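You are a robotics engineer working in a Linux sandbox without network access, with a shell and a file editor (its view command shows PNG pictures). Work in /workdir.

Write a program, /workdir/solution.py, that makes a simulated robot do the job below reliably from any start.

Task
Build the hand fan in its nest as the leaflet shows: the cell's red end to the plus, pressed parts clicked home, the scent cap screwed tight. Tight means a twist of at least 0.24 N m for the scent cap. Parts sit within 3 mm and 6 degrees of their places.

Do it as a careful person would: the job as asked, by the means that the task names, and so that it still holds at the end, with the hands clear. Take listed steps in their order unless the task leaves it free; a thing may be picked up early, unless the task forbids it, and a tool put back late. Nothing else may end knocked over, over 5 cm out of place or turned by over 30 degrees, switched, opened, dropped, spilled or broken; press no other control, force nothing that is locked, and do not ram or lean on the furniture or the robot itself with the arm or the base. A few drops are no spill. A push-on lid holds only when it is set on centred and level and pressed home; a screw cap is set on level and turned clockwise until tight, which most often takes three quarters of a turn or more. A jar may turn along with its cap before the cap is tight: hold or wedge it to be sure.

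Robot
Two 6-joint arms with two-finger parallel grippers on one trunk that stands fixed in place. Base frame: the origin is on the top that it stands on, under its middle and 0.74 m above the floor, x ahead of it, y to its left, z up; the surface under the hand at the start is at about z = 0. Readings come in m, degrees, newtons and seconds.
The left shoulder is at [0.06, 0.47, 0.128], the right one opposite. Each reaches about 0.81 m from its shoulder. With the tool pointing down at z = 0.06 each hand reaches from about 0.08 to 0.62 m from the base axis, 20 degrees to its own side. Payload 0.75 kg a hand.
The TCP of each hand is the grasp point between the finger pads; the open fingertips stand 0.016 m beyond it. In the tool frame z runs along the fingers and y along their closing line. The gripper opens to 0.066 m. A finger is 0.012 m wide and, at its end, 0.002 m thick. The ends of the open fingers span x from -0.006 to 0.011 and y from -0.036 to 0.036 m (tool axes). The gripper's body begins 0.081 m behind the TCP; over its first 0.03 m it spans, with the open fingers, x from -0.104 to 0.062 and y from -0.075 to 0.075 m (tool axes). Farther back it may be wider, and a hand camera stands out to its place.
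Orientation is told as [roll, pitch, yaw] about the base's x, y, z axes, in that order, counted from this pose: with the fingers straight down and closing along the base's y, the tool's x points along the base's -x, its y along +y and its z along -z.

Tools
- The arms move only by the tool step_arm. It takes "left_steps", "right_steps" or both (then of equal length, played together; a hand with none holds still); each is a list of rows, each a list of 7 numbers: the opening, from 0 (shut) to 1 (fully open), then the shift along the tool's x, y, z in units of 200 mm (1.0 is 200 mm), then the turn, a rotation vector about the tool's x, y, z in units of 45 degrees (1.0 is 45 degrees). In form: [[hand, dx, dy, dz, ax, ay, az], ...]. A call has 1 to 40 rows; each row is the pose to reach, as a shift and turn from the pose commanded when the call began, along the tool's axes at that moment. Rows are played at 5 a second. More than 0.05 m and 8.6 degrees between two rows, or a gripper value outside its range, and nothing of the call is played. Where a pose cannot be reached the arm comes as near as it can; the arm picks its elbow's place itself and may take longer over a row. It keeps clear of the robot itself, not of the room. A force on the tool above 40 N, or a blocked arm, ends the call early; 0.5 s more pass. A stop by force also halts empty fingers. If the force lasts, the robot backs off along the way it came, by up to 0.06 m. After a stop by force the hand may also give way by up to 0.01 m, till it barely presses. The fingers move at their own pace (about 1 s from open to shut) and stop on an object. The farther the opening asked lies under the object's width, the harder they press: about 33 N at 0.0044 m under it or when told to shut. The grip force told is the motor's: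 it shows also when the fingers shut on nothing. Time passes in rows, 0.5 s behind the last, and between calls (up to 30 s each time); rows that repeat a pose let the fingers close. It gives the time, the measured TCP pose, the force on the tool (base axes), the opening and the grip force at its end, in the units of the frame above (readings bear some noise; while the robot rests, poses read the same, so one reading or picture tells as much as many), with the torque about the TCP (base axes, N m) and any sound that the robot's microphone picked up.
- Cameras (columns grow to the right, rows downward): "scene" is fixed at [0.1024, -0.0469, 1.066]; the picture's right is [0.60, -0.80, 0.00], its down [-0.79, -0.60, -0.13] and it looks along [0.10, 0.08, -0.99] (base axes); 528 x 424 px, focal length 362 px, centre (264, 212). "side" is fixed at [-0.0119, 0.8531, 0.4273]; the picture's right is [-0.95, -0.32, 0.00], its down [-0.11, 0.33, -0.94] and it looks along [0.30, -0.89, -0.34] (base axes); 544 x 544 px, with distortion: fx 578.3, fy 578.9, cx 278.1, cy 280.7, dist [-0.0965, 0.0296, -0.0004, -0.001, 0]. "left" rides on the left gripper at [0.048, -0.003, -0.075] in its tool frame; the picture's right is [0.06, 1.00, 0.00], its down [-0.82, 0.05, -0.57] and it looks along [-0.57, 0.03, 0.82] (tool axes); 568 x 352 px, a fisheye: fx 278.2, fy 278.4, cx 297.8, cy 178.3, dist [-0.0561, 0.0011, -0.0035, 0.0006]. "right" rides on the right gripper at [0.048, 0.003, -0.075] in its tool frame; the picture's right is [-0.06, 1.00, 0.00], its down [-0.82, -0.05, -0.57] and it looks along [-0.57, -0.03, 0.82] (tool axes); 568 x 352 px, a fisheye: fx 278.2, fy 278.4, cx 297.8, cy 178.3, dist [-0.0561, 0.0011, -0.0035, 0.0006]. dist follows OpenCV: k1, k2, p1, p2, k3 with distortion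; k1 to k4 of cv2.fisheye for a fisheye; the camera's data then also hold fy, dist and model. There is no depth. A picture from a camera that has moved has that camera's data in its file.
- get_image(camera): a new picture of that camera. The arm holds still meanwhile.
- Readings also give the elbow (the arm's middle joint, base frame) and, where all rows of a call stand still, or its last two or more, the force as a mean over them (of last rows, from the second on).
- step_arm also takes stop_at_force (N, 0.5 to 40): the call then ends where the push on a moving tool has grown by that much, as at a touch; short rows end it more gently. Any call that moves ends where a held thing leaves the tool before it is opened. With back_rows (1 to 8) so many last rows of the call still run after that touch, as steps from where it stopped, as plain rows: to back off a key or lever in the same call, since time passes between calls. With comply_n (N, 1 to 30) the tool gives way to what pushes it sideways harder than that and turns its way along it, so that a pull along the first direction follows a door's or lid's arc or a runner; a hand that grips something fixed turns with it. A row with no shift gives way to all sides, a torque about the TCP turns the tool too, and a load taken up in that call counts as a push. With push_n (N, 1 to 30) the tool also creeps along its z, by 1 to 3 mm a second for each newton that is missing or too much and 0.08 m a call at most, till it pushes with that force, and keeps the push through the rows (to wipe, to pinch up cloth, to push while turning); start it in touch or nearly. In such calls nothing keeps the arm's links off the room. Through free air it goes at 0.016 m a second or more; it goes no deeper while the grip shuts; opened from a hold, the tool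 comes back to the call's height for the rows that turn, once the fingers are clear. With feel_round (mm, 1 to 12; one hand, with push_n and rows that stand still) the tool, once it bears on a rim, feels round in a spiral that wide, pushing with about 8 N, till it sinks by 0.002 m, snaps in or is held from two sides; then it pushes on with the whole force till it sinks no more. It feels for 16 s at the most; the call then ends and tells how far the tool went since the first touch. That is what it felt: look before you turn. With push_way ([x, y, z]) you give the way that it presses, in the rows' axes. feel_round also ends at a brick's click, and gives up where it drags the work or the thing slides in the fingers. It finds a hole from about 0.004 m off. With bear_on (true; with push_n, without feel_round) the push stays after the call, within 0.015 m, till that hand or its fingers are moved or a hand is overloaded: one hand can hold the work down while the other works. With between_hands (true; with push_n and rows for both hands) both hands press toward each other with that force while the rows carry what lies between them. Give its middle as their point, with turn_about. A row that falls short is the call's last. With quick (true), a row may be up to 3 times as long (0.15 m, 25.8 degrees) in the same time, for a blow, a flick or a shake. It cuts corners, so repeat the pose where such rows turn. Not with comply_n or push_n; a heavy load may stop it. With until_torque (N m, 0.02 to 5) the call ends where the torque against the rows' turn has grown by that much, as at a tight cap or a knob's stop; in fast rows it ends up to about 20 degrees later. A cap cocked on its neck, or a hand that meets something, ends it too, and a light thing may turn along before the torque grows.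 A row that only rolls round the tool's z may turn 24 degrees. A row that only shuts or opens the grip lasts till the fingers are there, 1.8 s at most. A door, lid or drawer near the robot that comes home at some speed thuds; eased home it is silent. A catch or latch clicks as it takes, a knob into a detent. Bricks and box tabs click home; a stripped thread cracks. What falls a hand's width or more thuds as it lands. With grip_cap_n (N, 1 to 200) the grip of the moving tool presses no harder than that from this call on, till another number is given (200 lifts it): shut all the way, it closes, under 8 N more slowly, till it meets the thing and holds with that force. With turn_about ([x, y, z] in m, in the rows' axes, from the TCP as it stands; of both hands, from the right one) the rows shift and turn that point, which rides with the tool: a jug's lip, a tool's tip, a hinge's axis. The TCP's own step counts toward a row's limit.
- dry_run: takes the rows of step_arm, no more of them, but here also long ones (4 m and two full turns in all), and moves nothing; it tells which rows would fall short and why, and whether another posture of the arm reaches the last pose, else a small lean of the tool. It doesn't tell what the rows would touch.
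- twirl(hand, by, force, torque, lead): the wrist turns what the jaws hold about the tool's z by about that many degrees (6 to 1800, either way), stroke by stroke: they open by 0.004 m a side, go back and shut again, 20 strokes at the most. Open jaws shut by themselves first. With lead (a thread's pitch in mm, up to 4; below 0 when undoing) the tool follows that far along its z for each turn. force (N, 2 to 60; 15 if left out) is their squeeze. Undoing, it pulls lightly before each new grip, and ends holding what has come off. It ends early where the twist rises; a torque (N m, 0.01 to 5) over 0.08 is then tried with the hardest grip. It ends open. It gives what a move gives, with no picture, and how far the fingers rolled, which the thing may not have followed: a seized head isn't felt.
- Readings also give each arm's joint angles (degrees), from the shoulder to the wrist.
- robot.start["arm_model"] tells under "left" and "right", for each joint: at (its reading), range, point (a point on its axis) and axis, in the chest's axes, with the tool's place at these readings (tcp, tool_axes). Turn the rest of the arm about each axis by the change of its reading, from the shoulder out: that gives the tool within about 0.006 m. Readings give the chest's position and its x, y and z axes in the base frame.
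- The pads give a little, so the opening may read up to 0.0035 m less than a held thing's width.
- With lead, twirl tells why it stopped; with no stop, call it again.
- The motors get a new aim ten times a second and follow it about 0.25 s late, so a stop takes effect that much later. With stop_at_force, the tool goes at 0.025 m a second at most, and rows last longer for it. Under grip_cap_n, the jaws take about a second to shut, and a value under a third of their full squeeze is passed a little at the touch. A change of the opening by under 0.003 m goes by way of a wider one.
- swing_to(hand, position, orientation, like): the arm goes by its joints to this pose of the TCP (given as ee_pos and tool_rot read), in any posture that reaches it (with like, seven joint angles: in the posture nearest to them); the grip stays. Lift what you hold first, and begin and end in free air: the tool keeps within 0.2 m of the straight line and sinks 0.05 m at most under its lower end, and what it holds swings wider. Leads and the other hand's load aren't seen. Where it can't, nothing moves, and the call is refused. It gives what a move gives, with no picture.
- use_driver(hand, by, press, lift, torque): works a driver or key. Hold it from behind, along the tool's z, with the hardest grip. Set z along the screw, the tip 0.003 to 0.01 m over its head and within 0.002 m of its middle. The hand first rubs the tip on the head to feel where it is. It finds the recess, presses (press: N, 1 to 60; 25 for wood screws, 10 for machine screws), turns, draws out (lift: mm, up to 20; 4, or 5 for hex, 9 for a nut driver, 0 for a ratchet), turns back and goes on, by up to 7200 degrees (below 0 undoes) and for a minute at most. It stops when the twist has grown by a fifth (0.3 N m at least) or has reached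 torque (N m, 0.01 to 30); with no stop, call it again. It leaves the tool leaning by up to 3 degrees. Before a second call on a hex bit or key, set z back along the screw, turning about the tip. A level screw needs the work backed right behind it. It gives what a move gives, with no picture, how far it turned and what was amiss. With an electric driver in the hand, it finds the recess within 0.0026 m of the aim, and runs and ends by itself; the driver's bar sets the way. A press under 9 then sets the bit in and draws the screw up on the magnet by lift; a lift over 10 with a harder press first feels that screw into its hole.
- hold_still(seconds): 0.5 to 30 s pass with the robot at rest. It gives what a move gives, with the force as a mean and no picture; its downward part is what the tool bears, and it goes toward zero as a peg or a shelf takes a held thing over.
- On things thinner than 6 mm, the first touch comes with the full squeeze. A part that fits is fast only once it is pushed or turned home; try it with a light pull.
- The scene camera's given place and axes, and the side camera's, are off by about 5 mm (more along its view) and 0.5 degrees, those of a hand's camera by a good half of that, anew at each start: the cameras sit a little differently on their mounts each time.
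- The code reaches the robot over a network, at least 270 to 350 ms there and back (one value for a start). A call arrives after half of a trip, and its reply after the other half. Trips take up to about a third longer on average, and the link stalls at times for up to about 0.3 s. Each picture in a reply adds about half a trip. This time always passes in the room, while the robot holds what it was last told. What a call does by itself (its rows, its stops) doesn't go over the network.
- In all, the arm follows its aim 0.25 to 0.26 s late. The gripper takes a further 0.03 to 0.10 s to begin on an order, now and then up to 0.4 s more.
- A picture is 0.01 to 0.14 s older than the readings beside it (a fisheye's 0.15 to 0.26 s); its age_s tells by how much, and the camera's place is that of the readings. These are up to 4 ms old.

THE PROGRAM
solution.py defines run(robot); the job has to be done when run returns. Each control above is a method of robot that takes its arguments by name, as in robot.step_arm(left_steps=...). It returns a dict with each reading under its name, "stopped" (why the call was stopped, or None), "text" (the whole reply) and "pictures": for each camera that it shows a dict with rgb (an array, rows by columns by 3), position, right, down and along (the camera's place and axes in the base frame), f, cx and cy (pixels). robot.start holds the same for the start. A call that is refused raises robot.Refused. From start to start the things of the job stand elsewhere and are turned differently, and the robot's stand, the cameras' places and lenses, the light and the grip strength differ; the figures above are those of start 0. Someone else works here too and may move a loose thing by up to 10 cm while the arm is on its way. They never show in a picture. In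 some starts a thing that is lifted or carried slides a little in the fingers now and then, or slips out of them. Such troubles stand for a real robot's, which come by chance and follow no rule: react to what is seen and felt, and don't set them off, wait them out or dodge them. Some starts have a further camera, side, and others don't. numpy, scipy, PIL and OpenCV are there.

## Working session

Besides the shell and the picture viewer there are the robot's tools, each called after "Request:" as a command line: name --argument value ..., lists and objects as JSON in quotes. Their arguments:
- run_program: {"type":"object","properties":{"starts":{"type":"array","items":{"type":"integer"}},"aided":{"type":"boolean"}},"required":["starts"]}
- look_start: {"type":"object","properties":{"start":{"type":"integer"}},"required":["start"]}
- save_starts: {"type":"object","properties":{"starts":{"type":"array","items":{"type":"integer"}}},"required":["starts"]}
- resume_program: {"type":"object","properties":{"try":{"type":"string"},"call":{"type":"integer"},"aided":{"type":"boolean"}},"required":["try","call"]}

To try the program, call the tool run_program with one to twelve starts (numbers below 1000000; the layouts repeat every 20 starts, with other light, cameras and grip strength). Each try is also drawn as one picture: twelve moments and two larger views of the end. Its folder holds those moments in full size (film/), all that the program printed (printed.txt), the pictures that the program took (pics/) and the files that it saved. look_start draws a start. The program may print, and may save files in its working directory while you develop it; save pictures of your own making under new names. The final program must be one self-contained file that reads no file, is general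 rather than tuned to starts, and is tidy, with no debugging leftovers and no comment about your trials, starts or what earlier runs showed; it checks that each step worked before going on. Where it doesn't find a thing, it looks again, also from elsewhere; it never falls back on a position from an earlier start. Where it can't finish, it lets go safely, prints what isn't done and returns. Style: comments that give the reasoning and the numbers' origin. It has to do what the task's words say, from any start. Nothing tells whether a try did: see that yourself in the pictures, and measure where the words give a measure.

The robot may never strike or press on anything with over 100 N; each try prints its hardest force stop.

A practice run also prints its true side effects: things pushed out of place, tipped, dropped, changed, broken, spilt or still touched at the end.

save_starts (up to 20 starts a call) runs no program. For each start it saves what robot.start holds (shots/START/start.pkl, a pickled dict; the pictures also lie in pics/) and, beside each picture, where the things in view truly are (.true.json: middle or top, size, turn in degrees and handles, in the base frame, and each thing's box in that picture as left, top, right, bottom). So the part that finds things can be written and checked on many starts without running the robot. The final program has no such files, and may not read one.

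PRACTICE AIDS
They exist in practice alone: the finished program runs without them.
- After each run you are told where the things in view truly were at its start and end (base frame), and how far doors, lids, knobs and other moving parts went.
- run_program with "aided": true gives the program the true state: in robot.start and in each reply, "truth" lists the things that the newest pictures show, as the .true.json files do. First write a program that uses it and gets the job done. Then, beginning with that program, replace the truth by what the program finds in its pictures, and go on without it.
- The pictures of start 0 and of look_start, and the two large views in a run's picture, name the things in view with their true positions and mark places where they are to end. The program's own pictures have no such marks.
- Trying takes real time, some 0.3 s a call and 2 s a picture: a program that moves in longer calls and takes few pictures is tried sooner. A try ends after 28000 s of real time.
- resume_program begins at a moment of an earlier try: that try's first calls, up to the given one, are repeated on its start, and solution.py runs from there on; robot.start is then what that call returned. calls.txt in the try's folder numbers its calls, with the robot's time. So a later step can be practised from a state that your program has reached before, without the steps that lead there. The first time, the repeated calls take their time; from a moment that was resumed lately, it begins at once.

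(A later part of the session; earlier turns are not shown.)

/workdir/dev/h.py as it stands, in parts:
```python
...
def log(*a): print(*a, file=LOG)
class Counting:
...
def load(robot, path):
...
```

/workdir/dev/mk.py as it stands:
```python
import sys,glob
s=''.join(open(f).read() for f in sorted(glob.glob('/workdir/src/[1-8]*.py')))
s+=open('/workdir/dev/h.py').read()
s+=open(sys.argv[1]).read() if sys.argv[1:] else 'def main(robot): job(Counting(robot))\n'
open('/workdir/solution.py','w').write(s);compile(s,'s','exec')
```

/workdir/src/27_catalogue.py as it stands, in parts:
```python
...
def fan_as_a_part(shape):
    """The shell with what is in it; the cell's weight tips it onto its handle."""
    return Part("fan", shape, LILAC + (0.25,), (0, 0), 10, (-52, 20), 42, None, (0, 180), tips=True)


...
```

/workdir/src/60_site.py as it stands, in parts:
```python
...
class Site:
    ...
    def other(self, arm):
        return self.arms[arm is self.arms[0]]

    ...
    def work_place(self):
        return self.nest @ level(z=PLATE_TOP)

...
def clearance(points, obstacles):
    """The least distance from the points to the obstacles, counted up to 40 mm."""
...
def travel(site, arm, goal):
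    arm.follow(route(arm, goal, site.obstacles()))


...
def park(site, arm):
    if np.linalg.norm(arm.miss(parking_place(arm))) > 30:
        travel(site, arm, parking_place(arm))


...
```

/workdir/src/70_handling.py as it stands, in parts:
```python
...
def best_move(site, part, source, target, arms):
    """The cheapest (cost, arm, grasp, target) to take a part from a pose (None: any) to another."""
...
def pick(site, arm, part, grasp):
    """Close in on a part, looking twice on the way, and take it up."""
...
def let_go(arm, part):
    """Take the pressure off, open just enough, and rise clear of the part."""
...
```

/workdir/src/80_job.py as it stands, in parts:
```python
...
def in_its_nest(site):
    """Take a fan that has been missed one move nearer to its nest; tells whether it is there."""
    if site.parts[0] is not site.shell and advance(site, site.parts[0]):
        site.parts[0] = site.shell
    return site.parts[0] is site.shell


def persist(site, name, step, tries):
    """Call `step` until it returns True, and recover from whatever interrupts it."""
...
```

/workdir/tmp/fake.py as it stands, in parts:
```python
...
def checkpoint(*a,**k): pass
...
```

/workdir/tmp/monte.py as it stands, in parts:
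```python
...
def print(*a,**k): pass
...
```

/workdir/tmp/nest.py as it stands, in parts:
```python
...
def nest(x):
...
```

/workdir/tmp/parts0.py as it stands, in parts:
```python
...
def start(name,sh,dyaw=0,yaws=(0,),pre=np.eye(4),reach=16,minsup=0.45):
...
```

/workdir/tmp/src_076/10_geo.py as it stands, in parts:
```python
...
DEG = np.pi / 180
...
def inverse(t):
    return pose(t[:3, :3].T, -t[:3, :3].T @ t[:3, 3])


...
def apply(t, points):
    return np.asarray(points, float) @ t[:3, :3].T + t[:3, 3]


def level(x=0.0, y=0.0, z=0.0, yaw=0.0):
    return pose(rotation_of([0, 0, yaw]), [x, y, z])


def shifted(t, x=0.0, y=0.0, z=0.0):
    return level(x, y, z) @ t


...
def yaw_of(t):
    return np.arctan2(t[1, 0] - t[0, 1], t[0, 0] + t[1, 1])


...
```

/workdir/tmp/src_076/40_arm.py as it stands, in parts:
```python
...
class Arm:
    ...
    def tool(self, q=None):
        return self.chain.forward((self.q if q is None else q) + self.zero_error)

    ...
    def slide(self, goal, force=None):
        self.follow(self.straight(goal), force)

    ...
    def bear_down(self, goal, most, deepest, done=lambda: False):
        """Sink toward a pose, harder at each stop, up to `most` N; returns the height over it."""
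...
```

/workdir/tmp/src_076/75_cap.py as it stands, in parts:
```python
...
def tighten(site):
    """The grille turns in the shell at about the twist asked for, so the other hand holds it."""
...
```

```bash
cd /workdir; cat > dev/exp_fan.py <<'E'
def displace(site, rng):
    fan = site.parts[0] = fan_as_a_part(site.fan()); fan.place = site.work_place()
    try:
        for _ in range(200):
            a, d = rng.uniform(0, 6.28), rng.uniform(25, 100)
            spot = shifted(site.work_place() @ level(-52) @ level(yaw=rng.uniform(-20, 20) * DEG) @ level(52), d * np.cos(a), d * np.sin(a), -10)
            others = [(p.shape, p.place) for p in site.parts[1:] if p.place is not None] + site.fixtures + site.clutter
            if clearance(apply(spot, fan.points), others) < 8: continue
            cost, arm, grasp, _ = best_move(site, fan, fan.place, shifted(spot, z=25), site.arms)
            if cost < 4: break
        park(site, site.other(arm)); pick(site, arm, fan, grasp)
        goal = spot @ inverse(arm.load[1]); travel(site, arm, shifted(goal, z=42))
        h = arm.bear_down(goal, 2, -5); let_go(arm, fan); arm.slide(shifted(arm.tool(), z=30)); fan.place = shifted(spot, z=h); park(site, arm)
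        log("DISPLACED by", (spot[:2, 3] - site.nest[:2, 3]).round(), round((yaw_of(spot) - yaw_of(site.nest)) / DEG), "height", h)
    finally:
        site.parts[0] = site.shell
    return True
def main(robot):
    robot = Counting(robot); site = Site(robot); rng = np.random.default_rng(int(robot.start['pictures']['scene']['rgb'].sum()))
    k = int(rng.integers(0, 11)); print("displaced after", site.parts[k].name)
    steps = [("finding the nest", set_up, 3)]
    steps += [(f"fitting the {part.name}", partial(advance, part=part), 12) for part in site.parts]
    steps += [("tightening the scent cap", lambda site: in_its_nest(site) and tighten(site), 6)]
    while steps and persist(site, *steps[0]):
        steps.pop(0); checkpoint(site, "done%d" % (11 - len(steps)))
        if 11 - len(steps) == k:
            displace(site, rng); checkpoint(site, "moved")
        if 11 - len(steps) == k + 2: break
    persist(site, "clearing the hands", withdraw, 4); print("left", [s[0] for s in steps][:1], site.faults)
E
python3 dev/mk.py dev/exp_fan.py
```

```text
(no output)
```

Request:
run_program --starts '[231,232,234,235,236,237,238,239,240,241,242,243]'

```text
start 231: the program ran to its end; ended at 802 s after 608 calls; force stops 0; side effects: none; picture: runs/078_start231/film.png
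truly, at the start (base frame, m): front shell middle [0.272, 0.038, 0.017], turned -86.0 degrees; power key middle [0.299, 0.216, 0.006], turned 131.0 degrees; speed board middle [0.092, 0.101, 0.014], turned -153.0 degrees; scent pad middle [0.349, -0.367, 0.005], turned -68.0 degrees; motor middle [0.409, 0.24, 0.014], turned 99.0 degrees; five-blade impeller middle [0.126, 0.213, 0.008], turned 112.0 degrees; short cell middle [0.077, -0.095, 0.009], turned 132.0 degrees; handle cover middle [0.326, -0.184, 0.01], turned -82.0 degrees; speed wheel middle [0.087, 0.025, 0.006], turned 130.0 degrees; back grille middle [0.262, -0.332, 0.015], turned -70.0 degrees; scent cap middle [0.117, -0.259, 0.007], turned 151.0 degrees; hand fan leaflet middle [0.489, -0.06, 0.133], turned -90.0 degrees; short cell rest middle [0.22, -0.175, 0.004], turned 0.0 degrees; three-blade propeller middle [0.284, -0.469, 0.01], turned -70.0 degrees; speed knob middle [0.18, -0.5, 0.007], turned -90.0 degrees
truly, at the end (base frame, m): front shell middle [0.247, -0.06, 0.027], turned -90.0 degrees; power key middle [0.243, -0.061, 0.028], turned -11.0 degrees; speed board middle [0.243, -0.061, 0.049], turned -90.0 degrees; scent pad middle [0.349, -0.367, 0.005], turned -68.0 degrees; five-blade impeller middle [0.299, -0.06, 0.042], turned -178.0 degrees; short cell middle [0.193, -0.06, 0.038], turned -90.0 degrees; handle cover middle [0.21, -0.06, 0.045], turned -90.0 degrees; speed wheel middle [0.243, -0.061, 0.061], turned 129.0 degrees; back grille middle [0.262, -0.332, 0.015], turned -70.0 degrees; scent cap middle [0.117, -0.259, 0.007], turned 151.0 degrees; three-blade propeller middle [0.284, -0.469, 0.01], turned -70.0 degrees; speed knob middle [0.18, -0.5, 0.007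], turned -90.0 degrees; battery lid middle [0.175, -0.585, 0.009], turned -88.0 degrees; back guard middle [0.315, -0.645, 0.022], turned -90.0 degrees; long cell middle [0.195, -0.695, 0.013], turned -90.0 degrees; long cell middle [0.155, -0.695, 0.013], turned -90.0 degrees
displaced after short cell
fitting the handle cover: the work is not as it should be
left ['fitting the back grille'] []

start 232: the program ran to its end; ended at 2430 s after 1350 calls; force stops 0; side effects: none; picture: runs/078_start232/film.png
truly, at the start (base frame, m): front shell middle [0.268, 0.056, 0.017], turned -49.0 degrees; power key middle [0.323, -0.169, 0.006], turned -84.0 degrees; speed board middle [0.136, 0.215, 0.014], turned 147.0 degrees; scent pad middle [0.2, -0.14, 0.005], turned -158.0 degrees; motor middle [0.228, 0.197, 0.014], turned 114.0 degrees; five-blade impeller middle [0.372, 0.246, 0.008], turned -68.0 degrees; short cell middle [0.28, -0.129, 0.009], turned -81.0 degrees; handle cover middle [0.324, -0.248, 0.01], turned 87.0 degrees; speed wheel middle [0.245, -0.273, 0.006], turned 176.0 degrees; back grille middle [0.351, -0.332, 0.015], turned -102.0 degrees; scent cap middle [0.23, -0.324, 0.007], turned 164.0 degrees; hand fan leaflet middle [0.544, -0.046, 0.133], turned -90.0 degrees; short cell rest middle [0.27, -0.175, 0.004], turned 0.0 degrees; three-blade propeller middle [0.334, -0.469, 0.01], turned -70.0 degrees; speed knob middle [0.23, -0.5, 0.007], turned -90.0 degrees; battery lid middle [0.225, -0.585, 0.009], turned -88.0 degrees
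truly, at the end (base frame, m): front shell middle [0.268, -0.045, 0.036], turned -116.0 degrees; power key middle [0.264, -0.044, 0.037], turned -150.0 degrees; speed board middle [0.265, -0.043, 0.058], turned -118.0 degrees; scent pad middle [0.2, -0.14, 0.005], turned -158.0 degrees; five-blade impeller middle [0.314, -0.069, 0.052], turned -123.0 degrees; short cell middle [0.17, -0.267, 0.009], turned -89.0 degrees; handle cover middle [0.324, -0.248, 0.01], turned 87.0 degrees; speed wheel middle [0.245, -0.273, 0.006], turned 176.0 degrees; back grille middle [0.351, -0.332, 0.015], turned -102.0 degrees; scent cap middle [0.23, -0.324, 0.007], turned 164.0 degrees; speed knob middle [0.23, -0.5, 0.007], turned -90.0 degrees; three-blade propeller middle [0.334, -0.469, 0.01], turned -70.0 degrees; battery lid middle [0.225, -0.585, 0.009], turned -88.0 degrees; back guard middle [0.365, -0.645, 0.022], turned -90.0 degrees; long cell middle [0.245, -0.695, 0.013], turned -90.0 degrees; long cell middle [0.205, -0.695, 0.013], turned -90.0 degrees
displaced after speed board
fitting the short cell: the hand does not get to it
fitting the short cell: the work is not as it should be
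fitting the short cell: it is not home
fitting the short cell: it is not to be seen
fitting the short cell: it is not home
fitting the short cell: it is not to be seen
fitting the short cell: it is not home
fitting the short cell: it is not to be seen
fitting the short cell: it is not home
fitting the short cell: it is not to be seen
fitting the short cell: it is not home
left ['fitting the short cell'] []

start 234: the program ran to its end; ended at 803 s after 601 calls; force stops 0; side effects: none; picture: runs/078_start234/film.png
truly, at the start (base frame, m): front shell middle [0.444, 0.393, 0.017], turned 103.0 degrees; power key middle [0.266, -0.028, 0.006], turned 39.0 degrees; speed board middle [0.189, 0.206, 0.014], turned 161.0 degrees; scent pad middle [0.249, -0.148, 0.005], turned -61.0 degrees; motor middle [0.294, 0.113, 0.014], turned 84.0 degrees; five-blade impeller middle [0.306, 0.233, 0.008], turned -7.0 degrees; short cell middle [0.232, -0.238, 0.009], turned 54.0 degrees; handle cover middle [0.441, -0.217, 0.01], turned 151.0 degrees; speed wheel middle [0.352, -0.156, 0.006], turned -177.0 degrees; back grille middle [0.184, -0.064, 0.015], turned 57.0 degrees; scent cap middle [0.177, -0.149, 0.007], turned 19.0 degrees; short cell rest middle [0.32, -0.075, 0.004], turned 0.0 degrees; hand fan leaflet middle [0.583, 0.078, 0.133], turned -90.0 degrees; three-blade propeller middle [0.384, -0.369, 0.01], turned -70.0 degrees; speed knob middle [0.28, -0.4, 0.007], turned -90.0 degrees
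truly, at the end (base frame, m): front shell middle [0.348, 0.04, 0.027], turned -90.0 degrees; power key middle [0.344, 0.04, 0.028], turned -169.0 degrees; speed board middle [0.345, 0.039, 0.049], turned -90.0 degrees; scent pad middle [0.249, -0.148, 0.005], turned -61.0 degrees; motor middle [0.401, 0.039, 0.03], turned 2.0 degrees; five-blade impeller middle [0.4, 0.039, 0.042], turned -23.0 degrees; short cell middle [0.232, -0.238, 0.009], turned 54.0 degrees; handle cover middle [0.441, -0.217, 0.01], turned 151.0 degrees; speed wheel middle [0.352, -0.156, 0.006], turned -177.0 degrees; back grille middle [0.184, -0.064, 0.015], turned 57.0 degrees; scent cap middle [0.177, -0.149, 0.007], turned 19.0 degrees; battery lid middle [0.275, -0.485, 0.009], turned -88.0 degrees; speed knob middle [0.28, -0.4, 0.007], turned -90.0 degrees; long cell middle [0.255, -0.595, 0.013], turned -90.0 degrees; three-blade propeller middle [0.384, -0.369, 0.01], turned -70.0 degrees; long cell middle [0.295, -0.595, 0.013], turned -90.0 degrees
displaced after five-blade impeller
fitting the motor: it is no longer where it was
fitting the power key: the work is not as it should be
left ['fitting the short cell'] []

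start 235: the program ran to its end; ended at 1384 s after 995 calls; force stops 0; side effects: none; picture: runs/078_start235/film.png
truly, at the start (base frame, m): front shell middle [0.32, 0.095, 0.017], turned -36.0 degrees; power key middle [0.27, 0.212, 0.006], turned -85.0 degrees; speed board middle [0.334, 0.229, 0.014], turned 168.0 degrees; scent pad middle [0.349, -0.328, 0.005], turned 137.0 degrees; motor middle [0.111, -0.044, 0.014], turned -64.0 degrees; five-blade impeller middle [0.108, 0.143, 0.008], turned 25.0 degrees; short cell middle [0.182, -0.169, 0.009], turned 162.0 degrees; handle cover middle [0.2, -0.324, 0.01], turned 127.0 degrees; speed wheel middle [0.409, -0.25, 0.006], turned -21.0 degrees; back grille middle [0.369, -0.168, 0.015], turned -145.0 degrees; scent cap middle [0.326, -0.269, 0.007], turned -151.0 degrees; hand fan leaflet middle [0.542, -0.041, 0.133], turned -91.0 degrees; short cell rest middle [0.27, -0.175, 0.004], turned 0.0 degrees; three-blade propeller middle [0.334, -0.469, 0.01], turned -70.0 degrees; speed knob middle [0.23, -0.5, 0.007], turned -90.0 degrees; battery lid middle [0.225, -0.585, 0.009], turned -88.0 degrees
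truly, at the end (base frame, m): front shell middle [0.297, -0.06, 0.027], turned -90.0 degrees; power key middle [0.293, -0.06, 0.028], turned -146.0 degrees; speed board middle [0.293, -0.06, 0.049], turned -89.0 degrees; scent pad middle [0.349, -0.06, 0.068], turned 150.0 degrees; motor middle [0.349, -0.06, 0.03], turned -24.0 degrees; five-blade impeller middle [0.35, -0.06, 0.042], turned 19.0 degrees; short cell middle [0.243, -0.06, 0.037], turned -90.0 degrees; handle cover middle [0.26, -0.06, 0.045], turned -90.0 degrees; speed wheel middle [0.293, -0.06, 0.061], turned -101.0 degrees; back grille middle [0.349, -0.06, 0.053], turned -157.0 degrees; scent cap middle [0.349, -0.06, 0.07], turned -162.0 degrees; speed knob middle [0.23, -0.5, 0.007], turned -90.0 degrees; three-blade propeller middle [0.334, -0.469, 0.01], turned -70.0 degrees; battery lid middle [0.225, -0.585, 0.009], turned -88.0 degrees; back guard middle [0.365, -0.645, 0.022], turned -90.0 degrees; long cell middle [0.245, -0.695, 0.013], turned -90.0 degrees
displaced after scent cap
tightening the scent cap: the work is not as it should be
The scent cap has taken a twist of 0.31 N m.
left [] []

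start 236: the program ran to its end; ended at 2731 s after 1514 calls; force stops 0; side effects: none; picture: runs/078_start236/film.png
truly, at the start (base frame, m): front shell middle [0.331, 0.041, 0.017], turned -21.0 degrees; power key middle [0.304, -0.23, 0.006], turned 112.0 degrees; speed board middle [0.454, 0.165, 0.014], turned 165.0 degrees; scent pad middle [0.467, -0.311, 0.005], turned -22.0 degrees; motor middle [0.459, 0.048, 0.014], turned -146.0 degrees; five-blade impeller middle [0.494, 0.251, 0.008], turned -115.0 degrees; short cell middle [0.268, -0.347, 0.009], turned 22.0 degrees; handle cover middle [0.465, -0.22, 0.01], turned 1.0 degrees; speed wheel middle [0.345, -0.326, 0.006], turned 114.0 degrees; back grille middle [0.476, -0.393, 0.015], turned 178.0 degrees; scent cap middle [0.21, -0.143, 0.007], turned -158.0 degrees; short cell rest middle [0.37, -0.225, 0.004], turned 0.0 degrees; hand fan leaflet middle [0.633, -0.099, 0.133], turned -89.0 degrees; three-blade propeller middle [0.434, -0.519, 0.01], turned -70.0 degrees; speed knob middle [0.33, -0.55, 0.007], turned -90.0 degrees
truly, at the end (base frame, m): front shell middle [0.336, -0.113, 0.033], turned -73.0 degrees; power key middle [0.332, -0.113, 0.034], turned 95.0 degrees; speed board middle [0.322, -0.107, 0.052], turned -73.0 degrees; scent pad middle [0.467, -0.311, 0.005], turned -22.0 degrees; motor middle [0.386, -0.096, 0.038], turned -168.0 degrees; five-blade impeller middle [0.384, -0.092, 0.05], turned -148.0 degrees; short cell middle [0.277, -0.348, 0.009], turned 23.0 degrees; handle cover middle [0.465, -0.22, 0.01], turned 1.0 degrees; speed wheel middle [0.345, -0.326, 0.006], turned 114.0 degrees; back grille middle [0.476, -0.393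, 0.015], turned 178.0 degrees; scent cap middle [0.21, -0.143, 0.007], turned -158.0 degrees; speed knob middle [0.33, -0.55, 0.007], turned -90.0 degrees; three-blade propeller middle [0.434, -0.519, 0.01], turned -70.0 degrees; battery lid middle [0.325, -0.635, 0.009], turned -88.0 degrees; short cell rest middle [0.37, -0.225, 0.004], turned 0.0 degrees; long cell middle [0.305, -0.745, 0.013], turned -90.0 degrees
displaced after speed board
fitting the short cell: it has turned in the fingers
fitting the short cell: it has slid in the fingers
fitting the short cell: the work is not as it should be
fitting the short cell: it is not home
fitting the short cell: it is not to be seen
fitting the short cell: it is not home
fitting the short cell: it is not to be seen
fitting the short cell: it is not home
fitting the short cell: it is not to be seen
fitting the short cell: it is not home
fitting the short cell: it is not to be seen
fitting the short cell: it is not home
left ['fitting the short cell'] []

start 237: the program ran to its end; ended at 2048 s after 1396 calls; force stops 0; side effects: none; picture: runs/078_start237/film.png
truly, at the start (base frame, m): front shell middle [0.308, 0.052, 0.017], turned -93.0 degrees; power key middle [0.261, 0.153, 0.006], turned -51.0 degrees; speed board middle [0.178, 0.093, 0.014], turned -43.0 degrees; scent pad middle [0.263, -0.377, 0.005], turned 125.0 degrees; motor middle [0.46, 0.172, 0.014], turned 29.0 degrees; five-blade impeller middle [0.318, 0.227, 0.008], turned 97.0 degrees; short cell middle [0.298, -0.247, 0.009], turned -123.0 degrees; handle cover middle [0.417, -0.156, 0.01], turned -79.0 degrees; speed wheel middle [0.199, -0.083, 0.006], turned 9.0 degrees; back grille middle [0.088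, -0.189, 0.015], turned 7.0 degrees; scent cap middle [0.221, -0.249, 0.007], turned -30.0 degrees; short cell rest middle [0.32, -0.175, 0.004], turned 0.0 degrees; hand fan leaflet middle [0.589, -0.06, 0.133], turned -90.0 degrees; three-blade propeller middle [0.384, -0.469, 0.01], turned -70.0 degrees; speed knob middle [0.28, -0.5, 0.007], turned -90.0 degrees; battery lid middle [0.275, -0.585, 0.009], turned -88.0 degrees
truly, at the end (base frame, m): front shell middle [0.287, -0.06, 0.029], turned -92.0 degrees; power key middle [0.283, -0.06, 0.03], turned -125.0 degrees; speed board middle [0.282, -0.06, 0.05], turned -92.0 degrees; scent pad middle [0.263, -0.377, 0.005], turned 125.0 degrees; motor middle [0.339, -0.062, 0.036], turned -73.0 degrees; five-blade impeller middle [0.337, -0.063, 0.049], turned -32.0 degrees; short cell middle [0.232, -0.058, 0.034], turned -92.0 degrees; handle cover middle [0.249, -0.059, 0.042], turned -92.0 degrees; speed wheel middle [0.224, -0.299, 0.006], turned -97.0 degrees; back grille middle [0.088, -0.189, 0.015], turned 7.0 degrees; scent cap middle [0.221, -0.249, 0.007], turned -30.0 degrees; speed knob middle [0.28, -0.5, 0.007], turned -90.0 degrees; three-blade propeller middle [0.384, -0.469, 0.01], turned -70.0 degrees; battery lid middle [0.275, -0.585, 0.009], turned -88.0 degrees; long cell middle [0.255, -0.695, 0.013], turned -90.0 degrees; long cell middle [0.295, -0.695, 0.013], turned -90.0 degrees
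displaced after handle cover
fitting the speed wheel: it has slid in the fingers
fitting the speed wheel: the work is not as it should be
fitting the speed wheel: the fingers did not close on it
fitting the speed wheel: the fingers did not close on it
fitting the speed wheel: the fingers did not close on it
fitting the speed wheel: the fingers did not close on it
fitting the speed wheel: the fingers did not close on it
fitting the speed wheel: the fingers did not close on it
fitting the speed wheel: the fingers did not close on it
fitting the speed wheel: the fingers did not close on it
fitting the speed wheel: the fingers did not close on it
left ['fitting the speed wheel'] []

start 238: the program ran to its end; ended at 1582 s after 1182 calls; force stops 0; side effects: none; picture: runs/078_start238/film.png
truly, at the start (base frame, m): front shell middle [0.293, -0.006, 0.017], turned -85.0 degrees; power key middle [0.409, -0.055, 0.006], turned -76.0 degrees; speed board middle [0.376, 0.072, 0.014], turned 107.0 degrees; scent pad middle [0.11, -0.331, 0.005], turned -26.0 degrees; motor middle [0.305, 0.087, 0.014], turned 91.0 degrees; five-blade impeller middle [0.136, 0.013, 0.008], turned -81.0 degrees; short cell middle [0.137, -0.122, 0.009], turned 90.0 degrees; handle cover middle [0.437, -0.408, 0.01], turned 89.0 degrees; speed wheel middle [0.181, -0.218, 0.006], turned -94.0 degrees; back grille middle [0.319, -0.366, 0.015], turned -6.0 degrees; scent cap middle [0.209, -0.447, 0.007], turned 70.0 degrees; hand fan leaflet middle [0.536, -0.143, 0.133], turned -91.0 degrees; short cell rest middle [0.27, -0.225, 0.004], turned 0.0 degrees; three-blade propeller middle [0.334, -0.519, 0.01], turned -70.0 degrees; speed knob middle [0.23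, -0.55, 0.007], turned -90.0 degrees
truly, at the end (base frame, m): front shell middle [0.297, -0.11, 0.027], turned -90.0 degrees; speed board middle [0.294, -0.11, 0.049], turned -90.0 degrees; scent pad middle [0.349, -0.109, 0.068], turned -63.0 degrees; motor middle [0.349, -0.109, 0.03], turned 70.0 degrees; five-blade impeller middle [0.349, -0.109, 0.042], turned -115.0 degrees; short cell middle [0.243, -0.11, 0.037], turned -90.0 degrees; handle cover middle [0.26, -0.11, 0.045], turned -89.0 degrees; speed wheel middle [0.294, -0.11, 0.061], turned -114.0 degrees; back grille middle [0.349, -0.109, 0.053], turned 27.0 degrees; scent cap middle [0.349, -0.109, 0.07], turned 170.0 degrees; three-blade propeller middle [0.334, -0.519, 0.01], turned -70.0 degrees; speed knob middle [0.23, -0.55, 0.007], turned -90.0 degrees; battery lid middle [0.225, -0.635, 0.009], turned -88.0 degrees; short cell rest middle [0.27, -0.225, 0.004], turned 0.0 degrees; back guard middle [0.365, -0.695, 0.022], turned -90.0 degrees; long cell middle [0.245, -0.745, 0.013], turned -90.0 degrees
displaced after scent pad
fitting the scent cap: the work is not as it should be
fitting the scent cap: the hand does not get to the cap
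The scent cap has taken a twist of 0.27 N m.
left [] []

start 239: the program ran to its end; ended at 603 s after 465 calls; force stops 0; side effects: none; picture: runs/078_start239/film.png
truly, at the start (base frame, m): front shell middle [0.227, 0.171, 0.017], turned -60.0 degrees; power key middle [0.384, 0.361, 0.006], turned -100.0 degrees; speed board middle [0.245, 0.371, 0.014], turned -101.0 degrees; scent pad middle [0.218, -0.011, 0.005], turned 130.0 degrees; motor middle [0.08, 0.186, 0.014], turned 94.0 degrees; five-blade impeller middle [0.486, 0.358, 0.008], turned 88.0 degrees; short cell middle [0.145, -0.258, 0.009], turned -47.0 degrees; handle cover middle [0.37, -0.022, 0.01], turned -61.0 degrees; speed wheel middle [0.213, -0.138, 0.006], turned 82.0 degrees; back grille middle [0.123, 0.014, 0.015], turned 157.0 degrees; scent cap middle [0.123, -0.134, 0.007], turned -2.0 degrees; short cell rest middle [0.27, -0.025, 0.004], turned 0.0 degrees; hand fan leaflet middle [0.542, 0.091, 0.133], turned -91.0 degrees; three-blade propeller middle [0.334, -0.319, 0.01], turned -70.0 degrees; speed knob middle [0.23, -0.35, 0.007], turned -90.0 degrees
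truly, at the end (base frame, m): front shell middle [0.298, 0.09, 0.027], turned -90.0 degrees; power key middle [0.294, 0.09, 0.028], turned -78.0 degrees; speed board middle [0.245, 0.371, 0.014], turned -101.0 degrees; scent pad middle [0.218, -0.011, 0.005], turned 130.0 degrees; motor middle [0.35, 0.09, 0.03], turned 113.0 degrees; five-blade impeller middle [0.351, 0.09, 0.042], turned 98.0 degrees; short cell middle [0.145, -0.258, 0.009], turned -47.0 degrees; handle cover middle [0.37, -0.022, 0.01], turned -61.0 degrees; speed wheel middle [0.213, -0.138, 0.006], turned 82.0 degrees; back grille middle [0.123, 0.014, 0.015], turned 157.0 degrees; scent cap middle [0.123, -0.134, 0.007], turned -2.0 degrees; battery lid middle [0.225, -0.435, 0.009], turned -88.0 degrees; long cell middle [0.245, -0.545, 0.013], turned -90.0 degrees; speed knob middle [0.23, -0.35, 0.007], turned -90.0 degrees; long cell middle [0.205, -0.545, 0.013], turned -90.0 degrees; long cell rest middle [0.225, -0.545, 0.004], turned -90.0 degrees
displaced after motor
fitting the five-blade impeller: the work is not as it should be
left ['fitting the speed board'] []

start 240: the program ran to its end; ended at 1475 s after 1043 calls; force stops 0; side effects: none; picture: runs/078_start240/film.png
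truly, at the start (base frame, m): front shell middle [0.235, 0.301, 0.017], turned -147.0 degrees; power key middle [0.28, -0.138, 0.006], turned 158.0 degrees; speed board middle [0.262, 0.021, 0.014], turned 163.0 degrees; scent pad middle [0.358, -0.074, 0.005], turned -142.0 degrees; motor middle [0.423, 0.172, 0.014], turned -49.0 degrees; five-blade impeller middle [0.371, 0.265, 0.008], turned 64.0 degrees; short cell middle [0.322, 0.146, 0.009], turned -118.0 degrees; handle cover middle [0.468, -0.125, 0.01], turned -81.0 degrees; speed wheel middle [0.232, -0.316, 0.006], turned -128.0 degrees; back grille middle [0.474, -0.227, 0.015], turned -76.0 degrees; scent cap middle [0.316, -0.191, 0.007], turned 106.0 degrees; short cell rest middle [0.37, -0.125, 0.004], turned 0.0 degrees; hand fan leaflet middle [0.639, -0.01, 0.133], turned -90.0 degrees; speed knob middle [0.33, -0.45, 0.007], turned -90.0 degrees; three-blade propeller middle [0.434, -0.419, 0.01], turned -70.0 degrees
truly, at the end (base frame, m): front shell middle [0.397, -0.01, 0.027], turned -90.0 degrees; power key middle [0.393, -0.01, 0.028], turned 100.0 degrees; speed board middle [0.393, -0.01, 0.049], turned -90.0 degrees; scent pad middle [0.449, -0.01, 0.068], turned 150.0 degrees; motor middle [0.449, -0.01, 0.03], turned -70.0 degrees; five-blade impeller middle [0.449, -0.011, 0.042], turned 27.0 degrees; short cell middle [0.343, -0.01, 0.037], turned -90.0 degrees; handle cover middle [0.36, -0.01, 0.045], turned -90.0 degrees; speed wheel middle [0.393, -0.01, 0.061], turned -25.0 degrees; back grille middle [0.449, -0.01, 0.053], turned -21.0 degrees; scent cap middle [0.449, -0.01, 0.07], turned 89.0 degrees; speed knob middle [0.33, -0.45, 0.007], turned -90.0 degrees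; battery lid middle [0.325, -0.535, 0.009], turned -88.0 degrees; three-blade propeller middle [0.434, -0.419, 0.01], turned -70.0 degrees; long cell middle [0.305, -0.645, 0.013], turned -90.0 degrees; long cell middle [0.345, -0.645, 0.013], turned -90.0 degrees
displaced after scent pad
fitting the scent cap: the work is not as it should be
The scent cap has taken a twist of 0.30 N m.
left [] []

start 241: the program ran to its end; ended at 1162 s after 860 calls; force stops 0; side effects: none; picture: runs/078_start241/film.png
truly, at the start (base frame, m): front shell middle [0.172, 0.059, 0.017], turned 35.0 degrees; power key middle [0.331, 0.295, 0.006], turned 113.0 degrees; speed board middle [0.556, 0.313, 0.014], turned 162.0 degrees; scent pad middle [0.387, -0.026, 0.005], turned 76.0 degrees; motor middle [0.177, 0.337, 0.014], turned -144.0 degrees; five-blade impeller middle [0.361, 0.217, 0.008], turned -165.0 degrees; short cell middle [0.38, 0.146, 0.009], turned 80.0 degrees; handle cover middle [0.399, -0.168, 0.01], turned 155.0 degrees; speed wheel middle [0.286, -0.292, 0.006], turned 178.0 degrees; back grille middle [0.511, -0.237, 0.015], turned 172.0 degrees; scent cap middle [0.231, -0.169, 0.007], turned 1.0 degrees; short cell rest middle [0.32, -0.075, 0.004], turned 0.0 degrees; hand fan leaflet middle [0.56, 0.047, 0.133], turned -92.0 degrees; three-blade propeller middle [0.384, -0.369, 0.01], turned -70.0 degrees; speed knob middle [0.28, -0.4, 0.007], turned -90.0 degrees
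truly, at the end (base frame, m): front shell middle [0.347, 0.041, 0.027], turned -90.0 degrees; power key middle [0.344, 0.041, 0.028], turned 106.0 degrees; speed board middle [0.344, 0.041, 0.049], turned -91.0 degrees; scent pad middle [0.387, -0.026, 0.005], turned 76.0 degrees; motor middle [0.4, 0.041, 0.03], turned -82.0 degrees; five-blade impeller middle [0.4, 0.042, 0.042], turned -166.0 degrees; short cell middle [0.294, 0.041, 0.038], turned -90.0 degrees; handle cover middle [0.311, 0.041, 0.045], turned -90.0 degrees; speed wheel middle [0.344, 0.041, 0.061], turned -161.0 degrees; back grille middle [0.511, -0.237, 0.015], turned 172.0 degrees; scent cap middle [0.231, -0.169, 0.007], turned 1.0 degrees; battery lid middle [0.275, -0.485, 0.009], turned -88.0 degrees; speed knob middle [0.28, -0.4, 0.007], turned -90.0 degrees; long cell middle [0.255, -0.595, 0.013], turned -90.0 degrees; three-blade propeller middle [0.384, -0.369, 0.01], turned -70.0 degrees; long cell middle [0.295, -0.595, 0.013], turned -90.0 degrees
displaced after short cell
fitting the speed board: it has slid in the fingers
fitting the handle cover: the work is not as it should be
fitting the handle cover: it is no longer where it was
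left ['fitting the back grille'] []

start 242: the program ran to its end; ended at 2663 s after 1625 calls; force stops 0; side effects: none; picture: runs/078_start242/film.png
truly, at the start (base frame, m): front shell middle [0.226, 0.117, 0.017], turned 86.0 degrees; power key middle [0.419, 0.239, 0.006], turned 18.0 degrees; speed board middle [0.551, 0.346, 0.014], turned 132.0 degrees; scent pad middle [0.255, -0.17, 0.005], turned 171.0 degrees; motor middle [0.349, 0.354, 0.014], turned 16.0 degrees; five-blade impeller middle [0.277, 0.242, 0.008], turned -115.0 degrees; short cell middle [0.206, -0.127, 0.009], turned -132.0 degrees; handle cover middle [0.266, -0.226, 0.01], turned -78.0 degrees; speed wheel middle [0.358, -0.031, 0.006], turned 10.0 degrees; back grille middle [0.389, -0.215, 0.015], turned 23.0 degrees; scent cap middle [0.453, -0.067, 0.007], turned 175.0 degrees; short cell rest middle [0.277, -0.077, 0.004], turned -13.0 degrees; hand fan leaflet middle [0.589, 0.043, 0.133], turned -89.0 degrees; three-blade propeller middle [0.384, -0.369, 0.01], turned -70.0 degrees; speed knob middle [0.28, -0.4, 0.007], turned -90.0 degrees
truly, at the end (base frame, m): front shell middle [0.274, 0.04, 0.027], turned -92.0 degrees; power key middle [0.27, 0.041, 0.03], turned 57.0 degrees; speed board middle [0.268, 0.041, 0.05], turned -93.0 degrees; scent pad middle [0.204, -0.008, 0.005], turned -79.0 degrees; five-blade impeller middle [0.324, 0.039, 0.048], turned -130.0 degrees; short cell middle [0.22, 0.042, 0.032], turned -92.0 degrees; handle cover middle [0.236, 0.042, 0.042], turned -93.0 degrees; speed wheel middle [0.265, 0.041, 0.062], turned 147.0 degrees; back grille middle [0.324, 0.038, 0.058], turned 20.0 degrees;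 scent cap middle [0.453, -0.067, 0.007], turned 175.0 degrees; battery lid middle [0.275, -0.485, 0.009], turned -88.0 degrees; speed knob middle [0.28, -0.4, 0.007], turned -90.0 degrees; long cell middle [0.255, -0.595, 0.013], turned -90.0 degrees; three-blade propeller middle [0.384, -0.369, 0.01], turned -70.0 degrees; long cell middle [0.295, -0.595, 0.013], turned -90.0 degrees; long cell rest middle [0.275, -0.595, 0.004], turned -90.0 degrees
displaced after back grille
finding the nest: the arm did not get where it was sent
fitting the scent pad: it is no longer where it was
fitting the scent pad: the work is not as it should be
fitting the scent pad: the fingers did not close on it
fitting the scent pad: the fingers did not close on it
fitting the scent pad: the fingers did not close on it
fitting the scent pad: the fingers did not close on it
fitting the scent pad: the fingers did not close on it
fitting the scent pad: the fingers did not close on it
fitting the scent pad: the fingers did not close on it
fitting the scent pad: the fingers did not close on it
fitting the scent pad: the fingers did not close on it
left ['fitting the scent pad'] []

start 243: the program ran to its end; ended at 1306 s after 927 calls; force stops 0; side effects: none; picture: runs/078_start243/film.png
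truly, at the start (base frame, m): front shell middle [0.368, 0.062, 0.017], turned 99.0 degrees; power key middle [0.414, 0.271, 0.006], turned -163.0 degrees; speed board middle [0.529, 0.278, 0.014], turned 168.0 degrees; scent pad middle [0.346, -0.342, 0.005], turned -172.0 degrees; motor middle [0.219, 0.115, 0.014], turned -177.0 degrees; five-blade impeller middle [0.341, 0.178, 0.008], turned 79.0 degrees; short cell middle [0.254, -0.354, 0.009], turned -84.0 degrees; handle cover middle [0.237, -0.18, 0.01], turned 44.0 degrees; speed wheel middle [0.34, -0.288, 0.006], turned -92.0 degrees; back grille middle [0.508, -0.332, 0.015], turned 32.0 degrees; scent cap middle [0.462, -0.146, 0.007], turned 56.0 degrees; short cell rest middle [0.37, -0.175, 0.004], turned 0.0 degrees; hand fan leaflet middle [0.634, -0.049, 0.133], turned -91.0 degrees; three-blade propeller middle [0.434, -0.469, 0.01], turned -70.0 degrees; speed knob middle [0.33, -0.5, 0.007], turned -90.0 degrees; battery lid middle [0.325, -0.585, 0.009], turned -88.0 degrees
truly, at the end (base frame, m): front shell middle [0.397, -0.06, 0.027], turned -90.0 degrees; power key middle [0.393, -0.061, 0.028], turned 101.0 degrees; speed board middle [0.393, -0.06, 0.049], turned -90.0 degrees; scent pad middle [0.449, -0.061, 0.068], turned -152.0 degrees; motor middle [0.449, -0.06, 0.03], turned 162.0 degrees; five-blade impeller middle [0.45, -0.061, 0.042], turned 37.0 degrees; short cell middle [0.343, -0.06, 0.037], turned -90.0 degrees; handle cover middle [0.36, -0.06, 0.045], turned -90.0 degrees; speed wheel middle [0.393, -0.06, 0.061], turned -152.0 degrees; back grille middle [0.449, -0.06, 0.053], turned 71.0 degrees; scent cap middle [0.462, -0.146, 0.007], turned 56.0 degrees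; speed knob middle [0.33, -0.5, 0.007], turned -90.0 degrees; battery lid middle [0.325, -0.585, 0.009], turned -88.0 degrees; three-blade propeller middle [0.434, -0.469, 0.01], turned -70.0 degrees; long cell middle [0.305, -0.695, 0.013], turned -90.0 degrees; long cell middle [0.345, -0.695, 0.013], turned -90.0 degrees
displaced after speed wheel
fitting the handle cover: it is no longer where it was
fitting the back grille: the work is not as it should be
left ['fitting the scent cap'] []
```

```bash
cd /workdir; for f in runs/078_*; do echo $f; sed -n '/DISPLACED/,$p' $f/notes.txt | grep "DISPL\|^!!\|closer\|^## \|seated" | head -24 | cut -c1-130; done
```

```text
runs/078_start231
DISPLACED by [34. 14.] 3 height 20.34633674256513
## handle cover right True lean 0 [209.98 -62.63  37.6 ]
!! fitting the handle cover the work is not as it should be   None
  closer [246.53 -62.71  35.55] sup 0.67 [279.82 -53.54  38.49] tilt 11 
## fan right True lean 0 [298.98 -62.83  15.  ]
  v102 r seated sup 0.68 n 883 [-0.49  0.44  0.35 -0.03  0.41  0.06]
## handle cover right True lean 0 [209.98 -62.63  37.6 ]
## speed wheel right True lean 10 [242.98 -62.7   58.  ]
runs/078_start232
DISPLACED by [-47. -18.] -19 height 20.25791742871666
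## short cell right False lean 0 [ 140. -240.    0.]
!! fitting the short cell the hand does not get to it   None
  closer [ 280.39 -129.78    9.98] sup 0.94 [ 281.13 -130.32    9.94] tilt 2 
## short cell right False lean 0 [ 170. -270.    0.]
## short cell right True lean 0 [245.05 -59.73  34.  ]
!! fitting the short cell the work is not as it should be   None
  closer [298.6  -60.19  35.55] sup 0.38 [268.08 -46.26  43.29] tilt 7 
  closer [ 356.61 -278.35   25.55] sup 0.18 [ 344.64 -301.04   23.23] tilt 51 
  closer [ 356.61 -275.85   25.55] sup 0.19 [ 344.76 -310.41   27.98] tilt 48 
  v127 r seated sup 0.14 n 808 [-2.71  3.13  1.97  0.08  0.88  0.23]
  v129 r seated sup 0.18 n 722 [-0.24  0.45 -0.82  2.68  1.   -0.49]
  v131 r seated sup 0.13 n 704 [-2.49 -0.67  4.01 -0.97  1.68 -0.57]
!! fitting the short cell it is not home   None
  closer [298.6  -60.19  35.55] sup 0.34 [275.14 -48.02  42.98] tilt 4 
  closer [ 362.94 -285.71   25.55] sup 0.18 [ 363.49 -334.64   -0.53] tilt 49 
  closer [ 362.94 -283.21   25.55] sup 0.18 [ 353.2  -319.74   25.96] tilt 49 
!! fitting the short cell it is not to be seen   None
  closer [298.6  -60.19  35.55] sup 0.40 [267.97 -46.53  43.59] tilt 7 
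  closer [ 361.61 -270.85   25.55] sup 0.17 [ 350.61 -308.36   28.7 ] tilt 49 
  closer [ 361.27 -312.92   25.55] sup 0.18 [ 351.22 -322.71   28.43] tilt 48 
  v183 r seated sup 0.15 n 819 [ 0.23  2.07  7.16  2.26 -1.11 -0.05]
  v185 r seated sup 0.17 n 709 [-0.4   0.26  0.81  2.18  0.24 -0.56]
  v187 r seated sup 0.15 n 708 [ 3.4   0.61  7.82  0.29 -1.61 -0.48]
runs/078_start234
DISPLACED by [-13.  83.] 7 height 23.509202551560374
## power key left True lean 10 [338.4   44.07  25.5 ]
!! fitting the power key the work is not as it should be   None
  closer [341.95  44.1   30.05] sup 0.18 [339.79  79.91  41.44] tilt 37 
  closer [313.35 125.89  20.05] sup 0.85 [324.91 123.77  22.13] tilt 11 
## fan left False lean 0 [260. 270.   0.]
## fan left True lean 0 [394.4   44.45  15.  ]
  v103 l seated sup 0.77 n 586 [ 0.68 -0.05  0.76 -0.43  0.51 -0.13]
## power key left True lean 10 [338.4   44.07  25.5 ]
  v111 l seated sup 1.00 n 53 [ 1.59  0.15 -2.51  0.07 -1.31  0.01]
## speed board left True lean 10 [338.4   44.07  38.  ]
  v119 l seated sup 0.72 n 235 [ 0.24 -0.37  0.71  0.01 -0.1   0.33]
runs/078_start235
DISPLACED by [28. 16.] 13 height 24.682860612978153
## tighten right [330.  90.]
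!! tightening the scent cap the work is not as it should be   None
  closer [295.61 -62.29  42.4 ] sup 0.67 [323.44 -60.22  49.  ] tilt 4 
## fan right True lean 0 [348.05 -63.29  15.  ]
  v144 r seated sup 0.71 n 660 [0.78 0.27 0.86 0.02 0.32 0.  ]
## tighten right [270. -90.]
runs/078_start236
DISPLACED by [-60.   8.] 3 height 17.727113495333054
## short cell right True lean 0 [ 347.55 -111.22   34.  ]
!! fitting the short cell it has turned in the fingers   None
## short cell right True lean 0 [ 347.55 -111.22   34.  ]
!! fitting the short cell it has slid in the fingers   None
## short cell right True lean 0 [ 347.55 -111.22   34.  ]
!! fitting the short cell the work is not as it should be   None
  closer [ 401.1  -111.53   35.55] sup 0.57 [ 340.28 -111.18   41.78] tilt 17 
  closer [ 323.71 -172.68   25.55] sup 0.23 [ 316.04 -131.04   49.42] tilt 48 
  closer [ 433.35 -388.39   25.55] sup 0.22 [ 471.98 -398.45   26.31] tilt 48 
  v153 r seated sup 0.19 n 798 [ 0.14 -1.76  2.08  2.15 -2.28 -0.45]
  v155 r seated sup 0.16 n 733 [-0.98  0.16  6.    2.13 -0.11  0.59]
  v157 r seated sup 0.16 n 710 [ 2.92 -2.58  2.36 -0.01 -1.63  0.01]
!! fitting the short cell it is not home   None
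  closer [ 401.1  -111.53   35.55] sup 0.59 [ 338.66 -111.74   41.45] tilt 17 
  closer [ 321.21 -170.18   25.55] sup 0.25 [ 323.37 -129.72   38.87] tilt 51 
  closer [ 334.11 -603.35   25.55] sup 0.16 [ 373.51 -641.07   63.57] tilt 44 
!! fitting the short cell it is not to be seen   None
  closer [ 401.1  -111.53   35.55] sup 0.58 [ 338.86 -111.59   41.35] tilt 16 
  closer [ 433.35 -388.39   25.55] sup 0.22 [ 470.65 -387.91   33.16] tilt 46 
  closer [ 321.21 -175.18   25.55] sup 0.23 [ 322.58 -136.37   54.86] tilt 49 
  v209 r seated sup 0.17 n 828 [ 0.13 -0.18  1.91 -1.34 -0.78 -0.04]
  v211 r seated sup 0.17 n 730 [-1.28  0.96  6.58  1.57 -0.95 -0.92]
  v213 r seated sup 0.17 n 702 [-2.11 -1.61  3.65 -1.08 -1.52  0.37]
runs/078_start237
DISPLACED by [-59. -11.] 9 height 19.538920479745908
## speed wheel right True lean 0 [349.3  -59.62  58.  ]
!! fitting the speed wheel it has slid in the fingers   None
## speed wheel right False lean 20 [ 230. -300.    0.]
## speed wheel right True lean 0 [349.3  -59.62  58.  ]
!! fitting the speed wheel the work is not as it should be   None
  closer [352.85 -59.62  35.55] sup 0.65 [291.35 -60.02  37.81] tilt 6 
## fan right False lean 10 [ 380. -240.    0.]
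!! fitting the speed wheel the fingers did not close on it   None
  closer [290.57 -60.01  37.66] sup 0.67 [291.1  -60.26  37.23] tilt 6 
## fan right False lean 10 [ 380. -240.    0.]
!! fitting the speed wheel the fingers did not close on it   None
  closer [291.51 -59.63  37.28] sup 0.68 [291.06 -60.36  37.17] tilt 6 
## fan right False lean 10 [ 380. -240.    0.]
!! fitting the speed wheel the fingers did not close on it   None
  closer [290.58 -59.89  37.82] sup 0.68 [291.11 -60.37  37.25] tilt 6 
## fan right False lean 10 [ 380. -240.    0.]
!! fitting the speed wheel the fingers did not close on it   None
  closer [291.57 -59.82  37.25] sup 0.67 [291.53 -60.34  37.38] tilt 6 
## fan right False lean 10 [ 380. -240.    0.]
!! fitting the speed wheel the fingers did not close on it   None
  closer [291.   -60.04  37.92] sup 0.68 [291.11 -60.49  37.17] tilt 6 
## fan right False lean 10 [ 380. -240.    0.]
!! fitting the speed wheel the fingers did not close on it   None
runs/078_start238
DISPLACED by [ 12. -24.] 10 height 19.631198670478653
## scent cap right True lean 10 [ 338.72 -112.57   67.1 ]
!! fitting the scent cap the work is not as it should be   None
  closer [ 286.27 -112.08   40.88] sup 0.66 [ 306.5  -117.59   50.3 ] tilt 0 
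## fan right True lean 0 [ 338.72 -112.57   15.  ]
  v137 r seated sup 0.70 n 733 [1.44 0.38 0.87 0.04 0.26 0.12]
## scent cap right True lean 10 [ 338.72 -112.57   67.1 ]
!! fitting the scent cap the hand does not get to the cap   None
## tighten right [270. -90.]
runs/078_start239
DISPLACED by [31. 21.] -5 height 19.884836119189597
## five-blade impeller left True lean 10 [349.45  94.54  39.5 ]
!! fitting the five-blade impeller the work is not as it should be   None
  closer [297.01  93.66  27.  ] sup 0.89 [343.93  55.2   36.57] tilt 0 
## fan left True lean 0 [349.45  94.54  15.  ]
  v75 l seated sup 0.85 n 660 [ 0.15 -0.56  0.38 -0.3   0.41 -0.18]
## five-blade impeller left True lean 0 [349.45  94.54  39.5 ]
## power key left True lean 10 [293.46  93.6   25.5 ]
  v89 l seated sup 1.00 n 53 [ 1.38 -0.31 -1.97 -0.19 -1.07 -0.  ]
runs/078_start240
DISPLACED by [ 9. 13.] -13 height 19.707936864895807
## scent cap right True lean 20 [448.08  -9.84  67.1 ]
!! fitting the scent cap the work is not as it should be   None
  closer [395.63  -9.8   40.88] sup 0.67 [406.45  18.11  50.85] tilt 0 
## fan left True lean 20 [448.08  -9.84  15.  ]
  v134 l seated sup 0.78 n 595 [ 0.08  0.15  0.51 -0.18  0.42  0.07]
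## scent cap right True lean 20 [448.08  -9.84  67.1 ]
## tighten right [260. -90.]
runs/078_start241
DISPLACED by [-25.  81.] -15 height 9.070497264754565
## handle cover right False lean 0 [200.   0.   0.]
## handle cover left True lean 0 [312.97  43.03  37.6 ]
!! fitting the handle cover the work is not as it should be   None
  closer [349.52  43.07  35.55] sup 0.19 [362.72  84.03  54.5 ] tilt 49 
  closer [ 286.61 -450.85   25.55] sup 0.19 [ 325.86 -499.63   61.75] tilt 47 
  closer [335.85 141.61  25.55] sup 0.69 [324.12 138.33  25.42] tilt 11 
## fan left False lean 0 [230. 300.   0.]
## fan left True lean 0 [401.97  43.13  15.  ]
  v139 l seated sup 0.64 n 859 [ 0.33  0.27  0.19 -0.62  0.59  0.16]
## handle cover left True lean 0 [312.97  43.03  37.6 ]
!! fitting the handle cover it is no longer where it was   None
## handle cover left True lean 10 [312.97  43.03  37.6 ]
## speed wheel right False lean 0 [260. -60.   0.]
## speed wheel left True lean 10 [345.97  43.07  58.  ]
runs/078_start242
DISPLACED by [-64. -21.] -7 height 20.107896802316205
## scent pad right False lean 0 [200.   0.   0.]
## scent pad left True lean 10 [395.97  43.13  65.  ]
!! fitting the scent pad it is no longer where it was   None
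  closer [199.07   4.58   4.62] sup 0.93 [199.08  -1.62   4.76] tilt 2 
## scent pad left True lean 10 [395.97  43.13  65.  ]
!! fitting the scent pad the work is not as it should be   None
  closer [343.52  43.38  38.58] sup 0.31 [370.48  51.41  39.41] tilt 5 
  closer [247.68  18.79  28.57] sup 0.68 [268.32  43.51  40.84] tilt 5 
## fan left False lean 0 [170. 270.   0.]
!! fitting the scent pad the fingers did not close on it   None
  closer [268.71  43.44  40.03] sup 0.60 [268.35  43.74  40.55] tilt 5 
## fan left False lean 10 [170. 270.   0.]
!! fitting the scent pad the fingers did not close on it   None
  closer [269.54  43.32  40.53] sup 0.61 [268.48  43.7   40.57] tilt 5 
## fan left False lean 10 [170. 270.   0.]
!! fitting the scent pad the fingers did not close on it   None
  closer [269.39  43.62  40.03] sup 0.60 [268.47  43.81  40.52] tilt 5 
## fan left False lean 20 [170. 270.   0.]
!! fitting the scent pad the fingers did not close on it   None
  closer [268.78  43.45  39.8 ] sup 0.58 [268.82  44.33  39.83] tilt 6 
  closer [167.08  61.23  28.57] sup 0.17 [207.91  51.44  52.34] tilt 23 
  closer [ 281.61 -445.85   28.57] sup 0.21 [ 320.8  -505.76   67.31] tilt 26 
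## fan left False lean 10 [170. 270.   0.]
runs/078_start243
DISPLACED by [15. 64.] 10 height 19.500484171419735
## back grille right False lean 0 [ 260. -300.    0.]
## back grille right True lean 10 [452.76 -58.64  41.  ]
!! fitting the back grille the work is not as it should be   None
  closer [400.31 -58.97  37.5 ] sup 0.24 [437.35 -23.37  56.37] tilt 27 
  closer [407.55  15.    27.5 ] sup 0.68 [404.96  10.94  31.79] tilt 25 
## fan left False lean 0 [260. -30.   0.]
## fan right True lean 0 [452.76 -58.64  15.  ]
  v154 r seated sup 0.69 n 490 [ 0.63 -0.02  0.36 -0.24  0.22  0.12]
## back grille right False lean 0 [ 140. -210.    0.]
## back grille right True lean 10 [452.76 -58.64  41.  ]
## scent pad right True lean 10 [452.76 -58.64  65.  ]
  v171 r seated sup 0.96 n 54 [ 0.86  0.76 -1.57  0.52 -0.36  0.01]
```

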